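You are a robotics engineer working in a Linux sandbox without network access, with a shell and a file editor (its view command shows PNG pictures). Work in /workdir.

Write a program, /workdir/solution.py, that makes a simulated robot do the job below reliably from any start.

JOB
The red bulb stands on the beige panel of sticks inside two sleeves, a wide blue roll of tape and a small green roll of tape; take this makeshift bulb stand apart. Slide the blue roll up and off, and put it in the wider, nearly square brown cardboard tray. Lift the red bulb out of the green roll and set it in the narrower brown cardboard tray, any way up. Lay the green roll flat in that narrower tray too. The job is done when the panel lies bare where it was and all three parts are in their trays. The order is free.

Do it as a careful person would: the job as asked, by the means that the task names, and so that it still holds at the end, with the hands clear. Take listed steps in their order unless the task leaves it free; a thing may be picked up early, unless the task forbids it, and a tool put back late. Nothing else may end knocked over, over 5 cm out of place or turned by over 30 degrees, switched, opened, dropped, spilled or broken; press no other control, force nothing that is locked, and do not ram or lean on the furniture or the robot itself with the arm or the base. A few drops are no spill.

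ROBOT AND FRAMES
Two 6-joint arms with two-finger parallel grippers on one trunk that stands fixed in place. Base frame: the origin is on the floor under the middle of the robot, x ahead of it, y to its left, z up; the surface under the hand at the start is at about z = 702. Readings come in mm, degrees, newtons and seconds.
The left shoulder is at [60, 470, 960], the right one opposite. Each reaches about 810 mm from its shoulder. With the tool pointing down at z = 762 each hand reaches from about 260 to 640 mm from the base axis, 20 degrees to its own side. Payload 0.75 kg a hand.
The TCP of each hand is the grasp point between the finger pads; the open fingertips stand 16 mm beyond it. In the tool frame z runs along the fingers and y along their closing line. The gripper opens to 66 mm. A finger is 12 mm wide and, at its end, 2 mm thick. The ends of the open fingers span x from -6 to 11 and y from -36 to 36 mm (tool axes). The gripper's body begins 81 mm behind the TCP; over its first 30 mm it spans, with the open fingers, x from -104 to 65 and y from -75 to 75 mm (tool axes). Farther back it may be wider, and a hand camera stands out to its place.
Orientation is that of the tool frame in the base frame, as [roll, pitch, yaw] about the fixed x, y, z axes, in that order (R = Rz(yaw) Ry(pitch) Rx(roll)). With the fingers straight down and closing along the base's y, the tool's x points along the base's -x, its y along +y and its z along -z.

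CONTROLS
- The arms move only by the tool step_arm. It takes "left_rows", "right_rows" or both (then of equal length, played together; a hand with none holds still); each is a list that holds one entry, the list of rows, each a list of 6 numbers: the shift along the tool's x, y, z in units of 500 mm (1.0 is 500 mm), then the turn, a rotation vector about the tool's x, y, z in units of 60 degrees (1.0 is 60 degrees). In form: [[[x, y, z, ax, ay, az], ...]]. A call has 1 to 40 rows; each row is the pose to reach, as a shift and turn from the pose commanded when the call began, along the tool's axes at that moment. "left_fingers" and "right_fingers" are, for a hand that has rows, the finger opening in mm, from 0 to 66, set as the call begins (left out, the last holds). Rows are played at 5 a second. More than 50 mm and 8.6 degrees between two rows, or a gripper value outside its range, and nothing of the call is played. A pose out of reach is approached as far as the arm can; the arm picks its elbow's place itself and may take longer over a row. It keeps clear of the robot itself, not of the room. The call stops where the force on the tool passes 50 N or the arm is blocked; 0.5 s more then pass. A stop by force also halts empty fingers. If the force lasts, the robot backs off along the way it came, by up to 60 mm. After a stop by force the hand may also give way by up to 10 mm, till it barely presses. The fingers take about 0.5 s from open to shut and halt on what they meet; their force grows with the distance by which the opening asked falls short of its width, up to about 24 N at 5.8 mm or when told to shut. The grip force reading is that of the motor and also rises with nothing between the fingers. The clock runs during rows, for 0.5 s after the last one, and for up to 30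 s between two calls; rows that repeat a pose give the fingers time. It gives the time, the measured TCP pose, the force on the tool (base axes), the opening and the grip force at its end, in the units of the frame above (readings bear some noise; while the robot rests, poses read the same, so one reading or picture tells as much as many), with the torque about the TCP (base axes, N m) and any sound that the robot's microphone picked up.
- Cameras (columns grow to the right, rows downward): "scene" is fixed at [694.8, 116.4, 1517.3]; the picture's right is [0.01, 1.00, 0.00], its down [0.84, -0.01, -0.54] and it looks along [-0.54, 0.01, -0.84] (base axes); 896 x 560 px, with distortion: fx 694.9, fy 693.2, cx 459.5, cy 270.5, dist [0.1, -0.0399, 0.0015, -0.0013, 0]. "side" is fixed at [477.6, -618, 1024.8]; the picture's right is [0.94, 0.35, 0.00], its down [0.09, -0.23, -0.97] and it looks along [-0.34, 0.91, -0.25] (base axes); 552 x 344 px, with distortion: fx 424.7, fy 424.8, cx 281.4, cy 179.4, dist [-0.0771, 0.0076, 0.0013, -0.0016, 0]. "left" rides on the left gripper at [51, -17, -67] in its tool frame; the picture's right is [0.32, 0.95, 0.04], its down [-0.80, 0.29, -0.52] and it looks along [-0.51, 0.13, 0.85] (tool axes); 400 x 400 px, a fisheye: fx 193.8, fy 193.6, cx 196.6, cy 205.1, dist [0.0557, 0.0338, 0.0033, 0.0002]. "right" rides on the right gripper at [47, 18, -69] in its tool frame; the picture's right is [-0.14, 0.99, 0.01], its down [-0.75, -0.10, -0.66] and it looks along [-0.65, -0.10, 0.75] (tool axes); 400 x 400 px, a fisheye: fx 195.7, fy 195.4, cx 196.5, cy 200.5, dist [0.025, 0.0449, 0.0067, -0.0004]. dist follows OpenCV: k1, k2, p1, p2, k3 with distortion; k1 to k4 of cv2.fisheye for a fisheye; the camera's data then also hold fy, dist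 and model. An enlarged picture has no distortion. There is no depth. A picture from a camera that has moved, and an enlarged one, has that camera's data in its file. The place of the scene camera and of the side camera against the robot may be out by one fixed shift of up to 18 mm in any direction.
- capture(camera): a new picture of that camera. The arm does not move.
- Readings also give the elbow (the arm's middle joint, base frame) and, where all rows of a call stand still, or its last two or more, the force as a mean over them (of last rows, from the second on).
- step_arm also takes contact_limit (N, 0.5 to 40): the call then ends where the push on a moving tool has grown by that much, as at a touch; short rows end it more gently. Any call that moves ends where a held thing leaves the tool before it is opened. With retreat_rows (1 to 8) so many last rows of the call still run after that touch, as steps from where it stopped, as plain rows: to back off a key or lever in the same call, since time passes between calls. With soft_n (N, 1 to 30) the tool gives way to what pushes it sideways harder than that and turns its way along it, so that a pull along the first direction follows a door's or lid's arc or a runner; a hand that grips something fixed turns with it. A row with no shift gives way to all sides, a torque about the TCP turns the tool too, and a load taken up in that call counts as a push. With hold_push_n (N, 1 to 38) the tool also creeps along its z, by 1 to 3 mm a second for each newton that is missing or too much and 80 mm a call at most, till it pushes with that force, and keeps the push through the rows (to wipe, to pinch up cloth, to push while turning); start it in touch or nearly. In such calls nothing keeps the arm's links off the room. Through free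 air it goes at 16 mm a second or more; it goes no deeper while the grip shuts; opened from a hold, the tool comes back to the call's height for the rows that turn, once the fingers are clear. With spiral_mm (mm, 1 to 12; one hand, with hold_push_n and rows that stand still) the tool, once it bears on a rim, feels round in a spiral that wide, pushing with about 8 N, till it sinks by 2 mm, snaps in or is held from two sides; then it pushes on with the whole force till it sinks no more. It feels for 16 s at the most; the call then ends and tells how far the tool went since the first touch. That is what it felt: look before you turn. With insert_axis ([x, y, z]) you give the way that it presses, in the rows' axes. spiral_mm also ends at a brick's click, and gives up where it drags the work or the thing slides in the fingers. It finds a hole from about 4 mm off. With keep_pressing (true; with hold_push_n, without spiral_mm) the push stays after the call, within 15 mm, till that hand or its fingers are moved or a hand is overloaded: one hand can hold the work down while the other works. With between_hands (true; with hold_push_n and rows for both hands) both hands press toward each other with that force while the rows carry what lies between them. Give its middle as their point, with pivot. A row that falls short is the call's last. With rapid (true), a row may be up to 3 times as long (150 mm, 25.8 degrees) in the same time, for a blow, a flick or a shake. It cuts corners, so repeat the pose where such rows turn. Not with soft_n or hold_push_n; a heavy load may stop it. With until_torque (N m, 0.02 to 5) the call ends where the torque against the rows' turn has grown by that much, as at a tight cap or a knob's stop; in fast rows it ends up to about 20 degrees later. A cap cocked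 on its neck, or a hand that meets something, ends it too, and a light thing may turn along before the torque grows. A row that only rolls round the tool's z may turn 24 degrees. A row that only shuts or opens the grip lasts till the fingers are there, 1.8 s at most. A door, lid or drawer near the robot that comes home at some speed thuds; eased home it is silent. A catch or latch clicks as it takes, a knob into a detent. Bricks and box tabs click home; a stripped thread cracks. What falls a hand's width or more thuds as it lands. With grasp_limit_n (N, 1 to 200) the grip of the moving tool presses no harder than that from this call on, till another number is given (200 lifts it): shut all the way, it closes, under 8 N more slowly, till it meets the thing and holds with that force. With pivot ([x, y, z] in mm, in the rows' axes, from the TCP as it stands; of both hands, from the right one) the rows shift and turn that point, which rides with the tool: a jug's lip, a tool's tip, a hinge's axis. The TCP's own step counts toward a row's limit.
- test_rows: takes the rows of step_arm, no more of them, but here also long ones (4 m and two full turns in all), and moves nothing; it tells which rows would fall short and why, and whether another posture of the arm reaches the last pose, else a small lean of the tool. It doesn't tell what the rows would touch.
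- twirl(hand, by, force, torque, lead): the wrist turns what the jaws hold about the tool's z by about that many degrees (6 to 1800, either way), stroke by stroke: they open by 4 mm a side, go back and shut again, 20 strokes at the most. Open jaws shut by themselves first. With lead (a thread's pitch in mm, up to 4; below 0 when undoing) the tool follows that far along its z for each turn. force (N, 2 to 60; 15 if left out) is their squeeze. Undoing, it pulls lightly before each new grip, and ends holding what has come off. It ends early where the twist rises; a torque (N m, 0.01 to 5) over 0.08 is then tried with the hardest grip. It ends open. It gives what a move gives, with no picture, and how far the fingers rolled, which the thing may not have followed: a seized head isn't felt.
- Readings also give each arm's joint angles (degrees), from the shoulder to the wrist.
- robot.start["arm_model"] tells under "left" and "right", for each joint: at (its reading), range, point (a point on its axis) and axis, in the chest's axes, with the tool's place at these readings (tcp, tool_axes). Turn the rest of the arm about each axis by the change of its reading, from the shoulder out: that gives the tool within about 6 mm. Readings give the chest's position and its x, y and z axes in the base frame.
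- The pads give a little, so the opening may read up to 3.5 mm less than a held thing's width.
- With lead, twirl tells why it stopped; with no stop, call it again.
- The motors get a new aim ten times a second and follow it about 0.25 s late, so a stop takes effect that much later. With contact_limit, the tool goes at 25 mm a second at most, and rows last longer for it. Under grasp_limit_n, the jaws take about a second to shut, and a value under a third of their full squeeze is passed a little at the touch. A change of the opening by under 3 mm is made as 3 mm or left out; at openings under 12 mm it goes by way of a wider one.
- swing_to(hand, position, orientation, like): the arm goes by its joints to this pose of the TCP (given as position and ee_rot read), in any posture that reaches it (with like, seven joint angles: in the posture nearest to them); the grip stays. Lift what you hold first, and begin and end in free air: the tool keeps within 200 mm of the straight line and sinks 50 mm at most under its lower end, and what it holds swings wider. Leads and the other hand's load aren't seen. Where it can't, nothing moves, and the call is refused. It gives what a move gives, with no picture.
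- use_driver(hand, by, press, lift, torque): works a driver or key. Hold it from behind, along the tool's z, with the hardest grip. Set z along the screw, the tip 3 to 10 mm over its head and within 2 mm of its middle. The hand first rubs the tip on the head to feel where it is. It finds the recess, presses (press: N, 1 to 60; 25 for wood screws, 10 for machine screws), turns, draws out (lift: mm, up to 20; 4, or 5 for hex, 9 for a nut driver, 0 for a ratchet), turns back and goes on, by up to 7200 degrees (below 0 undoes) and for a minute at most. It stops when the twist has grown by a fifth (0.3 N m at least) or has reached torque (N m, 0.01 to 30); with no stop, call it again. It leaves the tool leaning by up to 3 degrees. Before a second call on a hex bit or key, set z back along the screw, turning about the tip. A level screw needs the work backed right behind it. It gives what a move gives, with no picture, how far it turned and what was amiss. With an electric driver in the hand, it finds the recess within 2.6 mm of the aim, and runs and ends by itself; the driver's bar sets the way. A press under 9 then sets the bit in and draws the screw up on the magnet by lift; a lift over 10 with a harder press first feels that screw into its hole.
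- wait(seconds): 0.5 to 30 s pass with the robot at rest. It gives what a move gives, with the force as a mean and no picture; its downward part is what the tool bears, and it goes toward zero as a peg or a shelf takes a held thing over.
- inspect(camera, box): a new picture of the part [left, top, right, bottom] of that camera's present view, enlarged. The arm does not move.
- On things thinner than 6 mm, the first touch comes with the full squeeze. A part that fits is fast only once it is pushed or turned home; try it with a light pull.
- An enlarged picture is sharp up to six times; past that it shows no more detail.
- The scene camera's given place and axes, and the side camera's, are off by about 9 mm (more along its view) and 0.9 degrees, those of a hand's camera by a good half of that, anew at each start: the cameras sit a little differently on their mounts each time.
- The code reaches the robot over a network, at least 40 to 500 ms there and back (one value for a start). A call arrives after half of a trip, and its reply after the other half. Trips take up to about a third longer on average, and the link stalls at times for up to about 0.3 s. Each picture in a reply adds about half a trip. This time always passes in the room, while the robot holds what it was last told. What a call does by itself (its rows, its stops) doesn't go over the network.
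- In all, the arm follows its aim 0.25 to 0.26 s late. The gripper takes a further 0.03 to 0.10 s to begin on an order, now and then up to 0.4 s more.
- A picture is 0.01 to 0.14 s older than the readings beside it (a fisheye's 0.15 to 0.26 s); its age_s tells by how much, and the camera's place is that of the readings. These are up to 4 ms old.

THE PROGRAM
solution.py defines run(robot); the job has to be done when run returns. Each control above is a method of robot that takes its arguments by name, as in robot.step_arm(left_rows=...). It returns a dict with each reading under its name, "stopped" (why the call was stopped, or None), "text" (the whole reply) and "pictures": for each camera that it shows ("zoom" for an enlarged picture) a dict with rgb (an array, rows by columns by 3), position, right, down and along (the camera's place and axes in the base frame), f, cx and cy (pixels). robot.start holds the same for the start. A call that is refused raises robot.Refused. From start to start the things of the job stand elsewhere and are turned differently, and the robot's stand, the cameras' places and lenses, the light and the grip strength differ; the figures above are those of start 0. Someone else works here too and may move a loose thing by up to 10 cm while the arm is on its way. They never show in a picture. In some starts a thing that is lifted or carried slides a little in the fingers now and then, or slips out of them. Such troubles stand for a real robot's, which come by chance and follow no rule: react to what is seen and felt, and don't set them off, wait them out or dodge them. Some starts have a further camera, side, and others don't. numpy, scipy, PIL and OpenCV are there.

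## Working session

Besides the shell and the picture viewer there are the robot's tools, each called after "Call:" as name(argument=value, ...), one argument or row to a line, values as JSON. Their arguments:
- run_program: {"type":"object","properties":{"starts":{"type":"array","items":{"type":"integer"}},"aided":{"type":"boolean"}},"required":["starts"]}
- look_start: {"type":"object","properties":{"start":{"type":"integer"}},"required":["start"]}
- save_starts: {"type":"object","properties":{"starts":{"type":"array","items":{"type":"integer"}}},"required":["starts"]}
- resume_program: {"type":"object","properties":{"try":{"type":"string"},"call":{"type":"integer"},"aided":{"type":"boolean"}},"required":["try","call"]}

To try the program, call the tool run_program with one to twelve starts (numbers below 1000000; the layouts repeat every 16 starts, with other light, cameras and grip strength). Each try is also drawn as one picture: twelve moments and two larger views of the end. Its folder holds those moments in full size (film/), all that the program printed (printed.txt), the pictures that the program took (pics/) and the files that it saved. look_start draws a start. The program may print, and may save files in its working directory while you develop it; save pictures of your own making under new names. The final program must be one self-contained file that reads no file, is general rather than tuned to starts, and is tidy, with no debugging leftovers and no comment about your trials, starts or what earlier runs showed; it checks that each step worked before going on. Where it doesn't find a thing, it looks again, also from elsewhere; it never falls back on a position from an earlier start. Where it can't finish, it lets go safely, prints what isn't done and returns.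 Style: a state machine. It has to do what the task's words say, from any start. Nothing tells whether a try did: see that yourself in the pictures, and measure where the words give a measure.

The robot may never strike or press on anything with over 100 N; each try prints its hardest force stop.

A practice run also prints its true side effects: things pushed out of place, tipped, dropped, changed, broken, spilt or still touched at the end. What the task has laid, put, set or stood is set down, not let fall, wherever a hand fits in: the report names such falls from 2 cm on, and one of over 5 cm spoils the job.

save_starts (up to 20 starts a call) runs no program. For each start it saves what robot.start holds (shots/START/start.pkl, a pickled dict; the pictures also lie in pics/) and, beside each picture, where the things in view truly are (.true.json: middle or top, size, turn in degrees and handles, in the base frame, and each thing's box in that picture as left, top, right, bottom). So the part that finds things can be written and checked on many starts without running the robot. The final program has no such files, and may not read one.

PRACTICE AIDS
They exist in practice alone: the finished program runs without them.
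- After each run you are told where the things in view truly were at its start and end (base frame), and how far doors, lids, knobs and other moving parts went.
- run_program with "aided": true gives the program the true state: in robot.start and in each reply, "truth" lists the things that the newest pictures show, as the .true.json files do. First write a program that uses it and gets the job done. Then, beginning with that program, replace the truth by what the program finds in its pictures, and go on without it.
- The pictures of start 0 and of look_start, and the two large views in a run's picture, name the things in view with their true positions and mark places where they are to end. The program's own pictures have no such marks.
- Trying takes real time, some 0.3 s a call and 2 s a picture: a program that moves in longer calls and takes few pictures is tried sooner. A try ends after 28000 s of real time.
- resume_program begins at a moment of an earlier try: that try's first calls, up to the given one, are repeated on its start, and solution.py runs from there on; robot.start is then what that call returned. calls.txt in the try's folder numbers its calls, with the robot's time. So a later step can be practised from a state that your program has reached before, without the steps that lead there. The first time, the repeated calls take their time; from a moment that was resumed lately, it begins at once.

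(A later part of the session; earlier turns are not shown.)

```bash
cd /workdir && wc -l src/*.py && cat src/p1_vision.py src/p2_world.py
```

```text
  235 src/p1_vision.py
  419 src/p2_world.py
  179 src/p3_arm.py
  294 src/p4_plan.py
  420 src/p5_job.py
 1547 total
"""Take the makeshift bulb stand apart and put its three parts into their trays.

A Kalman filter holds the places of the things together with the errors of the
arms and cameras; every picture refines it through the things' coloured outlines.
A state machine (class Job) moves one part after the other: bulb, blue roll, green
roll. Where no single arm reaches both a part and its tray, the part is set down on
a free piece of the table for the other arm. Units are mm and degrees.
"""
from collections import namedtuple

import cv2
import numpy as np
from scipy.linalg import block_diag
from scipy.ndimage import map_coordinates
from scipy.optimize import least_squares
from scipy.spatial import ConvexHull
from scipy.spatial.transform import Rotation

UP = np.array([0.0, 0.0, 1.0])
OPEN = 66.0                               # widest opening of the fingers
TIP = np.array([4.0, 0.0, 16.0])          # middle between the fingertips, tool frame
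WORK_ZONE = np.array([[150.0, -600.0, 600.0], [850.0, 600.0, 980.0]])


# ------------------------------------------------------------------ geometry

def norm(v):
    return np.linalg.norm(v, axis=-1)


def unit(v):
    return v / (norm(v)[..., None] + 1e-12)


def wrap(angle):
    return (angle + 180.0) % 360.0 - 180.0


def turn(vector):
    return Rotation.from_rotvec(vector, degrees=True).as_matrix()


def tilts_towards(axis):
    """The level turn that takes the upright to this axis."""
    return unit(np.cross(UP, axis))[:2] * np.degrees(np.arccos(np.clip(axis[2], -1, 1)))


def level(heading):
    """Level unit vector(s) of the given heading(s)."""
    h = np.radians(heading)
    return np.stack([np.cos(h), np.sin(h), np.zeros_like(h)], -1)


def heading_of(v):
    return np.degrees(np.arctan2(v[..., 1], v[..., 0]))


def attitude(heading, lean):
    """Tool axes. The hand camera is on the side of `heading`, the fingers close level,
    and they point towards `heading` by the angle `lean` from straight down."""
    heading, lean = np.broadcast_arrays(heading, np.radians(lean))
    ahead, c, s = level(heading), np.cos(lean)[..., None], np.sin(lean)[..., None]
    return np.stack([c * ahead + s * UP, level(heading - 90.0), s * ahead - c * UP], -1)


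def grid(*axes):
    """All combinations of the given values, one to a row."""
    return np.stack(np.meshgrid(*axes, indexing="ij"), -1).reshape(-1, len(axes)).astype(float)


def finger_corners(gap, side, heights):
    """Corners of a finger's cross-sections at these heights over its tip, tool frame."""
    return np.array([[x, side * (gap / 2 + y), TIP[2] - h] for h in heights
                     for x in (-0.85 - 0.35 * h, 8.8 + 0.2 * h)
                     for y in (0.1 + 0.09 * h, 2.4 + 0.42 * h)])


def prism_distance(outline, height):
    """Signed distance to a prism, from the distances to its outline and over its top."""
    outside = np.hypot(np.maximum(outline, 0), np.maximum(height, 0))
    return outside + np.minimum(np.maximum(outline, height), 0)


def cut(origin, rays, z):
    """Where rays meet a level plane."""
    return origin[:2] + rays[:, :2] * ((z - origin[2]) / np.minimum(rays[:, 2:], -1e-3))


# -------------------------------------------------------------------- vision

def sample(image, pixels):
    return map_coordinates(image, [pixels[..., 1], pixels[..., 0]], order=1)


class View:
    """One picture: its lens, its colour masks and their outlines."""

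    def __init__(self, picture):
        self.position = np.array(picture["position"], float)
        u, _, vt = np.linalg.svd(np.column_stack([picture[k] for k in ("right", "down", "along")]))
        self.axes = u @ vt
        self.focal = np.array([picture["f"], picture.get("fy", picture["f"])], float)
        self.centre = np.array([picture["cx"], picture["cy"]], float)
        self.dist = np.array(picture.get("dist", np.zeros(5)), float)
        self.fisheye = picture.get("model") == "fisheye"

        image = cv2.GaussianBlur(np.asarray(picture["rgb"], np.float32), (0, 0), 0.8)
        pixels = image[::4, ::4].reshape(-1, 3)
        dimmest = pixels.min(1)
        white = np.median(pixels[dimmest >= np.percentile(dimmest, 85)], 0)
        image /= np.maximum(white, 1).astype(np.float32)
        red, green, blue = cv2.split(image)
        hue, sat, value = cv2.split(cv2.cvtColor(image, cv2.COLOR_RGB2HSV))
        self.grey = image.mean(2)
        self.tones = {"red": red - green, "blue": blue - red, "green": green - red, "brown": red - blue}
        self.masks = {
            "red": ((hue < 14) | (hue > 340)) & (sat > 0.5) & (value > 0.18),
            "blue": (hue > 208) & (hue < 238) & (sat > 0.42) & (value > 0.14),
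            "green": (hue > 95) & (hue < 168) & (sat > 0.3) & (sat * value > 0.04),
            "brown": (hue > 15) & (hue < 52) & (sat > 0.22) & (sat < 0.8) & (sat * value > 0.06),
            "white": (sat < 0.18) & (value > 0.42),
        }

    def _radius(self, angle):
        """Distance from the picture's centre, in focal lengths, of a ray at this angle."""
        if self.fisheye:
            return angle * np.polyval(np.r_[self.dist[::-1], 1], angle ** 2)
        r = np.tan(angle)
        return r * np.polyval(np.r_[self.dist[[4, 1, 0]], 1], r ** 2)

    def _skew(self, xy):
        """Tangential part of the distortion."""
        if self.fisheye:
            return 0.0
        p = self.dist[[3, 2]]
        return 2 * xy * (xy @ p)[..., None] + (xy ** 2).sum(-1, keepdims=True) * p

    @property
    def _widest(self):
        return 1.5 if self.fisheye else 0.87

    def rays(self, pixels):
        """Unit rays in the camera's frame."""
        xy = (pixels - self.centre) / self.focal
        xy = xy - self._skew(xy)
        angles = np.linspace(0, self._widest, 400)
        angle = np.interp(norm(xy), self._radius(angles), angles)[..., None]
        return np.concatenate([unit(xy) * np.sin(angle), np.cos(angle)], -1)

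    def pixels(self, points):
        """Pixels of points given in the camera's frame."""
        angle = np.minimum(np.arctan2(norm(points[..., :2]), points[..., 2]), self._widest)
        xy = unit(points[..., :2]) * self._radius(angle)[..., None]
        return (xy + self._skew(xy)) * self.focal + self.centre

    def contours(self, colour, mode=cv2.RETR_LIST):
        mask = cv2.morphologyEx(self.masks[colour].astype(np.uint8), cv2.MORPH_OPEN, np.ones((3, 3)))
        found = cv2.findContours(mask, mode, cv2.CHAIN_APPROX_NONE)[0]
        return mask, [c[:, 0] for c in found if cv2.contourArea(c) > 30]

    def outline(self, colour):
        """Rays through the edges of a colour, and rays one pixel outside of these."""
        mask, contours = self.contours(colour)
        points = np.vstack(contours + [np.zeros((0, 2), int)])[::2]
        points = points[((points > 3) & (points < np.array(mask.shape[::-1]) - 4)).all(1)]
        points = points[self.rays(points)[:, 2] > 0.52]     # beyond that a fisheye's picture ends
        slopes = np.gradient(cv2.GaussianBlur(mask.astype(np.float32), (0, 0), 1.5))
        outward = -unit(np.stack(slopes[::-1], -1)[points[:, 1], points[:, 0]])
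        steps = np.arange(-2.5, 3.6, 0.25)
        profile = sample(self.tones[colour], points[:, None] + steps[:, None] * outward[:, None])
        profile = np.maximum.accumulate(np.maximum(profile, 0)[:, ::-1], 1)
        share = (profile - profile[:, :1]) / (profile[:, -1:] - profile[:, :1] + 1e-6)
        shift = steps[0] + 0.25 * (np.clip((share - 0.3) / 0.4, 0, 1).sum(1, keepdims=True) - 0.5)
        edges = points + (shift + 0.38) * outward      # blur eats into a colour by a third of a pixel
        return self.rays(edges), self.rays(edges + outward)

    def evidence(self, colour):
        """+1 where the colour shows, -1 where something that would lie under it shows."""
        below = self.masks["white"] | (self.masks["brown"] & (colour != "brown"))
        return self.masks[colour].astype(np.float32) - below

    def red_spots_on_blue(self):
        """Round red spots with blue around them: (ray, sine of the apparent radius)."""
        spots = []
        for contour in self.contours("red", cv2.RETR_EXTERNAL)[1]:
            (u, v), r = cv2.minEnclosingCircle(contour)
            area = cv2.contourArea(contour)
            around = self.masks["blue"][max(0, int(v - 4 * r)):int(v + 4 * r),
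                                        max(0, int(u - 4 * r)):int(u + 4 * r)]
            if area > 0.55 * np.pi * r * r and around.sum() > 0.7 * area:
                ray = self.rays(np.array([u, v]))
                spots.append((ray, np.percentile(norm(np.cross(self.rays(contour), ray)), 75)))
        return spots


def place_camera_by_fingers(views, position, axes):
    """A hand camera's true place in the tool frame, from the outline of the open fingers
    in several views. None if the fingers do not stand out."""
    view, grey = views[0], np.max([v.grey for v in views], 0)

    def silhouette(origin):
        points, ahead = [], []
        for side in (-1, 1):
            corners = finger_corners(OPEN, side, (0, 36))
            seen = (corners - origin) @ axes
            hull = cv2.convexHull((seen[:, :2] / seen[:, 2:]).astype(np.float32), returnPoints=False)[:, 0]
            for i, j in zip(hull, np.roll(hull, -1)):
                edge = corners[j] - corners[i]
                if min(i, j) < 4 and norm(edge) > 4:
                    points.append(corners[i] + np.linspace(0.15, 0.85, 8)[:, None] * edge)
                    ahead.append(points[-1] + 0.01 * edge)
        points = np.vstack(points)
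        along = unit(project(np.vstack(ahead), origin) - project(points, origin))
        return points, along[:, ::-1] * [1, -1]

    def project(points, origin):
        return view.pixels((points - origin) @ axes)

    points, outward = silhouette(position)
    places = position + grid(*[np.arange(-19.5, 20, 1.5)] * 3)
    pixels, clipped = project(points, places[:, None]), np.clip(grey, 0.2, 0.6)
    contrast = sample(clipped, pixels + 2.5 * outward) - sample(clipped, pixels - 2.5 * outward)
    position = places[contrast.mean(1).argmax()]
    steps = np.arange(-4, 4.1, 0.25)
    for _ in range(3):
        points, outward = silhouette(position)
        pixels = project(points, position)
        profile = sample(grey, pixels[:, None] + steps[:, None] * outward[:, None])
        rise = np.maximum(np.diff(profile), 0) ** 2
        edges = pixels + outward * (rise @ (steps[1:] - 0.125) / (rise.sum(1) + 1e-9))[:, None]
        clear = profile[:, -1] - profile.min(1) > 0.3
        fit = least_squares(lambda o: clear * ((project(points, o) - edges) * outward).sum(1),
                            position, loss="cauchy", f_scale=0.5)
        position = fit.x
    return position if clear.mean() > 0.7 and fit.fun.std() < 1.3 else None


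# -------------------------------------------------------------------- things

class Belief:
    """Mean and covariance of all that is estimated."""

    def __init__(self):
        self.mean, self.cov = np.zeros(0), np.zeros((0, 0))

    def add(self, mean, sigma):
        first = len(self.mean)
        self.mean = np.r_[self.mean, mean]
        self.cov = block_diag(self.cov, np.diag(np.square(sigma)))
        return np.arange(first, len(self.mean))

    def reset(self, slots, mean, sigma):
        self.fade(slots, 0.0, sigma)
        self.mean[slots] = mean

    def fade(self, slots, keep, sigma):
        self.mean[slots] *= keep
        self.cov[slots] *= keep
        self.cov[:, slots] *= keep
        self.cov[slots, slots] += np.square(sigma)

    def update(self, slots, mean, cov):
        """Take over a new estimate of some slots; the others follow by their correlation."""
        old = self.cov[np.ix_(slots, slots)]
        gain = np.linalg.solve(old, self.cov[slots]).T
        self.mean = self.mean + gain @ (mean - self.mean[slots])
        self.cov = self.cov - gain @ (old - cov) @ gain.T
        self.cov = (self.cov + self.cov.T) / 2


def fit_edges(misses, mean, cov, start, scale, rounds):
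    """Robust Gauss-Newton fit of pixel misses under a prior: mean, covariance, surprise."""
    root = np.linalg.cholesky(cov)
    z = np.linalg.solve(root, start - mean)
    for _ in range(rounds):
        x = mean + root @ z
        r = misses(x)
        jacobian = np.array([misses(x + 1e-4 * column) - r for column in root.T]).T / 1e-4
        # Neighbouring edge points err alike, so an outline counts as 30 points of 0.5 px,
        # and most of a miss that they all share is put down to blur.
        weight = min(1.0, 30 / len(r)) / 0.5 ** 2 / (1 + (r / scale) ** 2)
        shared = weight / np.sqrt(weight.sum() + 1 / 0.25 ** 2)
        weighed = weight[:, None] * jacobian - np.outer(shared, shared @ jacobian)
        curvature = jacobian.T @ weighed + np.eye(len(z))
        z = z - np.linalg.solve(curvature, weighed.T @ r + z)
    return mean + root @ z, root @ np.linalg.solve(curvature, root.T), z @ z


class Thing:
    """Something on the table. Its values: the table's height, the scale of the workplace,
    its own size, x, y, height over the table (before scaling), two tilts and yaw."""
    SIZE, PLACE = 2, slice(3, 9)
    YAWS = (0.0,)
    BEVEL = 0.014

    def __init__(self, name, colour, belief, shared, size, spread):
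        self.name, self.colour, self.belief, self.known = name, colour, belief, False
        self.slots = np.r_[shared, belief.add([size, 500, 0, 0, 0, 0, 0], [spread * size] + [1] * 6)]

    @property
    def values(self):
        return self.belief.mean[self.slots]

    def frame(self, values=None):
        """Origin, axes and size."""
        table, scale, size, x, y, height, *tilts, yaw = self.values if values is None else values
        return np.array([x, y, table + scale * height]), turn([*tilts, 0]) @ turn(yaw * UP), scale * size

    @property
    def position(self):
        return self.frame()[0]

    @property
    def axis(self):
        return self.frame()[1][:, 2]

    @property
    def size(self):
        return self.values[1] * self.values[2]

    def put(self, position, axis, sigma):
        """Believe the thing to be at this place, its axis along `axis`."""
        table, scale = self.values[:2]
        place = [*position[:2], (position[2] - table) / scale, *tilts_towards(axis), 0]
        self.belief.reset(self.slots[self.PLACE], place, sigma)

    def nudge(self, sigma, shift=np.zeros(3)):
        """Allow for the thing having been pushed a little."""
        self.belief.fade(self.slots[3:5], 1.0, sigma)
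        self.belief.mean[self.slots[3:5]] += shift[:2]

    def misses(self, values, origin, rays):
        """For each of the thing's outlines: the angles at which the rays pass outside of it."""
        centre, axes, size = self.frame(values)
        origin = (origin - centre) @ axes / size
        return np.array(self.outlines(origin, rays @ axes)) / norm(origin)
< truncated lines 344-368 >
...      r = norm(p[..., :2])
        return prism_distance(np.maximum(r - 1, self.hole - r), p[..., 2] - self.height)

    @property
    def wall(self):
        return (1 - self.hole) * self.size

    def balls(self, axis):
        """Places (from the origin) and radii of balls that stand for the thing in checks for room."""
        first = unit(np.cross(axis, [0.0, 1.0, 0.0]))
        rim = level(np.arange(0, 360, 15.0))[:, :2] @ [first, np.cross(axis, first)]
        return self.size * np.vstack([rim, self.hole * rim[::3]]), np.zeros(32)


class Bulb(Thing):
    """Origin in the middle of the globe, the axis from the cap to the globe; shape in globe radii."""
    LOOSE = (30, 30, 15, 0.01, 0.01, 0.01)
    BALLS = np.array([[0.0, 1.0], [0.75, 0.72], [1.25, 0.56], [1.8, 0.56]])   # along the neck, radius
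    LYING = 77.0                          # the axis from the upright when the bulb lies
    height = 0.0

    def outlines(self, origin, rays):
        return [norm(np.cross(rays, origin)) - 1]

    def footprint(self, xy):
        return norm(xy) - 1

    def solid(self, p):
        return np.min([norm(p + along * UP) - radius for along, radius in self.BALLS], 0)

    def balls(self, axis):
        return -self.size * self.BALLS[:, :1] * axis, self.size * self.BALLS[:, 1]


class Tray(Thing):
    """Origin in the middle of its underside; shape in half lengths."""
    LOOSE = (30, 30, 0.7, 0.5, 0.5, 20)
    YAWS = np.arange(0, 180, 6.0)
    WALL = 0.036

    def __init__(self, *args, width, height, floor):
        super().__init__(*args)
        self.half, self.height, self.floor = np.array([1.0, width]), height, floor

    def outlines(self, origin, rays):
        top, foot = cut(origin, rays, self.height), cut(origin, rays, self.BEVEL)
        return [self.footprint(top + np.linspace(0, 1, 13)[:, None, None] * (foot - top)).min(0)]

    def footprint(self, xy):
        return (np.abs(xy) - self.half).max(-1)

    def solid(self, p):
        wall = np.abs(self.footprint(p[..., :2]) + self.WALL / 2) - self.WALL / 2
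        return prism_distance(wall, p[..., 2] - self.height)

    def corners(self):
        centre, axes, size = self.frame()
        return centre + size * (grid((-1, 1), (-1, 1)) * self.half) @ axes[:, :2].T

    def room(self, points):
        """How far points lie within the walls, seen from above."""
        centre, axes, size = self.frame()
        return -size * (self.footprint(((points - centre) @ axes)[..., :2] / size) + self.WALL)


class FixedCamera:
    def __init__(self, name, belief):
        self.name, self.slots = name, belief.add(np.zeros(6), [10] * 3 + [0.7] * 3)

    def begin_view(self):
        pass

    def eye(self, view):
        """The camera's true place and axes as a function of its errors."""
        return lambda errors: (view.position + errors[:3], turn(errors[3:]) @ view.axes)


class World:
    """The things of the job, and how pictures correct what is believed about them."""

    def __init__(self):
        self.belief = belief = Belief()
        self.shared = shared = belief.add([750.0, 1.0], [80.0, 0.07])
        self.bulb = Bulb("red bulb", "red", belief, shared, 21.9, 0.015)
        self.blue = Roll("blue roll", "blue", belief, shared, 55.0, 0.015, height=0.44, hole=0.67, core=0.74)
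        self.green = Roll("green roll", "green", belief, shared, 30.0, 0.05, height=0.615, hole=0.53, core=0.66)
        self.wide = Tray("wide tray", "brown", belief, shared, 83.7, 0.015, width=0.793, height=0.16, floor=0.03)
        self.narrow = Tray("narrow tray", "brown", belief, shared, 81.2, 0.015, width=0.578, height=0.263, floor=0.045)
        self.panel = Tray("panel", "brown", belief, shared, 51.0, 0.03, width=1.0, height=0.07, floor=0.07)
        self.parts = [self.bulb, self.blue, self.green]
        self.trays = [self.wide, self.narrow]
        self.things = [self.blue, self.bulb, self.green] + self.trays
        self.cells = grid(np.arange(150, 750, 5), np.arange(-400, 400, 5), [0]).reshape(120, 160, 3)
        self.bare = np.zeros(self.cells.shape[:2], int)
        self.stand = None

    @property
    def table(self):
        return self.belief.mean[self.shared[0]]

    def find_stand(self, views):
        """Triangulate the red spot that two or more views show on blue."""
        spots = [(i, v.position, v.axes @ ray, sine) for i, v in enumerate(views)
                 for ray, sine in v.red_spots_on_blue()]
        if len(spots) < 2:
            return False
        owners, origins, rays, sines = map(np.array, zip(*spots))

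        def misses(point):
            to = point - origins
            return np.c_[(to - rays * norm(to)[:, None]) / 15, np.log(norm(to) * sines / self.bulb.size) / 0.12]

        best, support = None, 1
        for start in origins + rays * (self.bulb.size / sines)[:, None]:
            point = least_squares(lambda p: misses(p).ravel(), start, loss="cauchy", f_scale=2).x
            count = len(set(owners[norm(misses(point)) < 3.5]))
            if count > support and (WORK_ZONE[0] < point).all() and (point < WORK_ZONE[1]).all():
                best, support = point, count
        if best is None:
            return False
        self.stand = best
        self.belief.reset(self.shared, [best[2] - 51.4, 1.0], [30.0, 0.07])
        for part, height, spread in ((self.bulb, 51.4, 1.5), (self.blue, 3.9, 0.5), (self.green, 3.9, 0.5)):
            self.belief.reset(part.slots[part.PLACE], [*best[:2], height, 0, 0, 0], [25, 25, spread, 0.3, 0.3, 0.01])
            part.known = True
        return True

    def search(self, thing, view, origin, axes, reach):
        """The thing's values at the place where its footprint best matches its colour."""
        centre, _, size = thing.frame()
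        cell = max(1.5, size / 22)
        rim, span = int((1.3 * size + 14) / cell), int(reach / cell)

        def square(n):
            return grid(*[cell * np.arange(-n, n + 1)] * 2).reshape(2 * n + 1, 2 * n + 1, 2)

        points = centre + np.insert(square(rim + span), 2, thing.height * size, axis=-1)
        evidence = sample(view.evidence(thing.colour), view.pixels((points - origin) @ axes))
        shifts, best = square(span), (0.45, None)
        penalty = 0.25 * np.minimum(1, norm(shifts) / 25)
        for tray in self.trays:
            if thing in self.trays and tray is not thing and tray.known:
                penalty = penalty + 2.0 * (tray.room(points[rim:-rim, rim:-rim]) > -20)
        for yaw in thing.YAWS:
            off = size * thing.footprint(square(rim) @ turn((thing.values[-1] + yaw) * UP)[:2, :2] / size)
            inside, around = off < 0, (off > 3) & (off < 14)
            template = (inside / inside.sum() - around / around.sum()).astype(np.float32)
            score = cv2.matchTemplate(evidence, template, cv2.TM_CCORR) - penalty - 0.05 * (yaw != 0)
            if score.max() > best[0]:
                best = score.max(), np.r_[0, 0, 0, shifts.reshape(-1, 2)[score.argmax()], 0, 0, 0, yaw]
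        return None if best[1] is None else thing.values + best[1]

    def trace(self, thing, view, origin, axes, values):
        """Fit the thing alone to the outline of its colour, beginning at `values`. Gives the new
        values, the share of the way round that was seen, and the misses of the edge points."""
        rays, beside = view.outline(thing.colour)
        sigma = np.r_[0.01, 1e-4, 0.01, np.maximum(np.minimum(thing.LOOSE, 10), [10, 10, 10, 0, 0, 0])]
        cov = self.belief.cov[np.ix_(thing.slots, thing.slots)] + np.diag(sigma ** 2)
        start = values
        for gate in (8.0, 4.0, 2.0, 1.2):
            miss = thing.misses(values, origin, rays @ axes.T)
            per_pixel = thing.misses(values, origin, beside @ axes.T) - miss
            pixel = norm(thing.frame(values)[0] - origin) / view.focal[0]
            pixels_off = np.where(per_pixel > 0.4 / view.focal[0], np.abs(miss) / np.maximum(per_pixel, 1e-9), np.inf)
            limit = max(gate / pixel, 1.2 + gate / 4)
            near = np.flatnonzero(pixels_off.min(0) < limit)
            if len(near) < 10:
                return values, 0.0, None
            curve = pixels_off.argmin(0)[near]

            def misses(v, o=origin, a=axes):
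                return thing.misses(v, o, rays[near] @ a.T)[curve, np.arange(len(near))] / per_pixel[curve, near]

            values = fit_edges(misses, start, cov, values, limit / 2.5, 2)[0]
        centre, _, size = thing.frame(values)
        around = heading_of(cut(origin, rays[near] @ axes.T, centre[2] + thing.height * size) - centre[:2])
        return values, len(np.unique(around // 15)) / 24, misses

    def observe(self, thing, camera, view):
        """Look for a thing in a view and learn from it. Gives the share of it that was seen."""
        belief, eye, count = self.belief, camera.eye(view), len(thing.slots)
        origin, axes = eye(belief.mean[camera.slots])
        values = self.search(thing, view, origin, axes, 140 if thing.known else 480)
        least = 0.3
        if values is None:
            values, least = thing.values, 0.7
        sight = origin - thing.frame(values)[0]
        steepness = unit(sight)[2] + 0.3 * (norm(sight) < 150 and thing in self.parts)
        if steepness < 0.45:
            return 0.0
        values, share, misses = self.trace(thing, view, origin, axes, values)
        if share < least:
            return 0.0
        slots, place = np.r_[thing.slots, camera.slots], thing.slots[thing.PLACE]

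        def fit():
            return fit_edges(lambda x: misses(x[:count], *eye(x[count:])), belief.mean[slots],
                             belief.cov[np.ix_(slots, slots)], np.r_[values, belief.mean[camera.slots]], 1.0, 4)

        if thing.known:
            belief.fade(place[:2], 1.0, 0.3)
            mean, cov, surprise = fit()
            if surprise < 25:
                belief.update(slots, mean, cov)
                return share
        if share < (0.55 if steepness > 0.7 else 0.7):
            return 0.0
        # The thing is new, or it has been moved: forget its place, if that explains the view.
        before = belief.mean.copy(), belief.cov.copy()
        belief.reset(place, np.r_[values[3:5], thing.values[5:8], values[8]], thing.LOOSE)
        mean, cov, surprise = fit()
        if surprise > 30:
            belief.mean, belief.cov = before
            return 0.0
        belief.update(slots, mean, cov)
        thing.known = True
        return share

    def learn(self, camera, view, held=None):
        camera.begin_view()
        seen = {thing: self.observe(thing, camera, view) for thing in self.things if thing is not held}
        origin, axes = camera.eye(view)(self.belief.mean[camera.slots])
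        if seen.get(self.bulb, 0) > 0.55 and norm(self.bulb.position - origin) < 300:
            self.orient_bulb(view, origin, axes, resting=True)
        if sum(share > 0 for share in seen.values()) >= 2:
            self.map_table(view, origin, axes)
        return seen

    def map_table(self, view, origin, axes):
        """Count the cells that show the plain white surface on which the things stand."""
        cells = self.cells + self.table * UP
        pixels = view.pixels((cells - origin) @ axes)
        grey = sample(view.grey, pixels).astype(np.float32)
        uneven = cv2.morphologyEx(grey, cv2.MORPH_GRADIENT, np.ones((3, 3)))
        plain = (sample(view.masks["white"].astype(np.float32), pixels) > 0.5) & (uneven < 0.07)
        count, labels = cv2.connectedComponents(cv2.morphologyEx(plain.astype(np.uint8), cv2.MORPH_OPEN, np.ones((3, 3))))
        near = norm(cells - self.blue.position) < 110
        if count > 1:
            self.bare += labels == 1 + np.bincount(labels[near], minlength=count)[1:].argmax()

    def bare_spots(self, radius):
        """Places where a thing of this radius can be set on the table."""
        room = 5 * cv2.distanceTransform(np.pad(self.bare >= 2, 1).astype(np.uint8), cv2.DIST_L2, 5)[1:-1, 1:-1]
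        spots = self.cells[::2, ::2][room[::2, ::2] > radius] + self.table * UP
        # The floor may look like the table, so only what lies between the things counts.
        borne = np.vstack([tray.corners() for tray in self.trays] + [self.stand + 45 * level(np.arange(0, 360, 30))])
        faces = ConvexHull(borne[:, :2]).equations
        return spots[(spots[:, :2] @ faces[:, :2].T + faces[:, 2] < 0).all(1)]

    def panel_shift(self, camera, view):
        """How far the bare panel lies from where the stand stood; None if it does not show."""
        self.panel.put(np.r_[self.stand[:2], self.table], UP, self.panel.LOOSE)
        self.panel.known = True
        if self.observe(self.panel, camera, view) < 0.5:
            return None
        return norm((self.panel.position - self.stand)[:2])

    def observe_held(self, part, arm, view):
        """Correct the believed pose of a part in the hand. Gives the share of it that was seen."""
        origin, axes = arm.eye(view)(self.belief.mean[arm.slots])
        tries = [self.trace(part, view, origin, axes, part.values + np.r_[0, 0, 0, 0, 0, -sunk, 0, 0, 0])
                 for sunk in (0, 8)]
        values, share, _ = max(tries, key=lambda found: found[1])
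        if share >= 0.4:
            self.belief.mean[part.slots[part.PLACE]] = values[part.PLACE]
            if part is self.bulb:
                self.orient_bulb(view, origin, axes, resting=False)
        return share

    def orient_bulb(self, view, origin, axes, resting):
        """Find the bulb's axis from where its pale neck covers the red globe."""
        bulb = self.bulb
        centre, radius = bulb.position, bulb.size
        across = np.linalg.svd([centre - origin])[2][1:]
        disc = grid(*[np.linspace(-0.95, 0.95, 25)] * 2)
        rays = unit(centre + radius * disc[norm(disc) < 0.94] @ across - origin)
        pixels = view.pixels(rays @ axes)
        red = sample(view.masks["red"].astype(np.float32), pixels) > 0.5
        pale = ~red & (sample(view.grey, pixels) > 0.3)

        def depth(middles, size):
            along = (middles - origin) @ rays.T
            chord = size ** 2 - norm(middles - origin)[..., None] ** 2 + along ** 2
            return np.where(chord > 0, along - np.sqrt(np.abs(chord)), np.inf)

        ways = grid(np.arange(0, 360, 6), np.arange(-30, 91, 6))
        ways = np.vstack([bulb.axis, attitude(*ways.T)[..., 0]])
        neck = np.min([depth(centre - radius * along * ways, radius * size) for along, size in bulb.BALLS[1:]], 0)
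        covered = neck < depth(centre, radius)
        wrong = (covered & red).sum(1) + (~covered & pale).sum(1) + 0.3 * (~covered & ~red).sum(1)
        tilts = np.degrees(np.arccos(np.clip(ways[:, 2], -1, 1)))
        unsteady = resting * np.minimum(np.minimum(tilts, np.abs(tilts - bulb.LYING)), 15)
        axis = ways[(wrong + unsteady + 12 * norm(ways - bulb.axis)).argmin()]
        self.belief.mean[bulb.slots[6:8]] = tilts_towards(axis)
```

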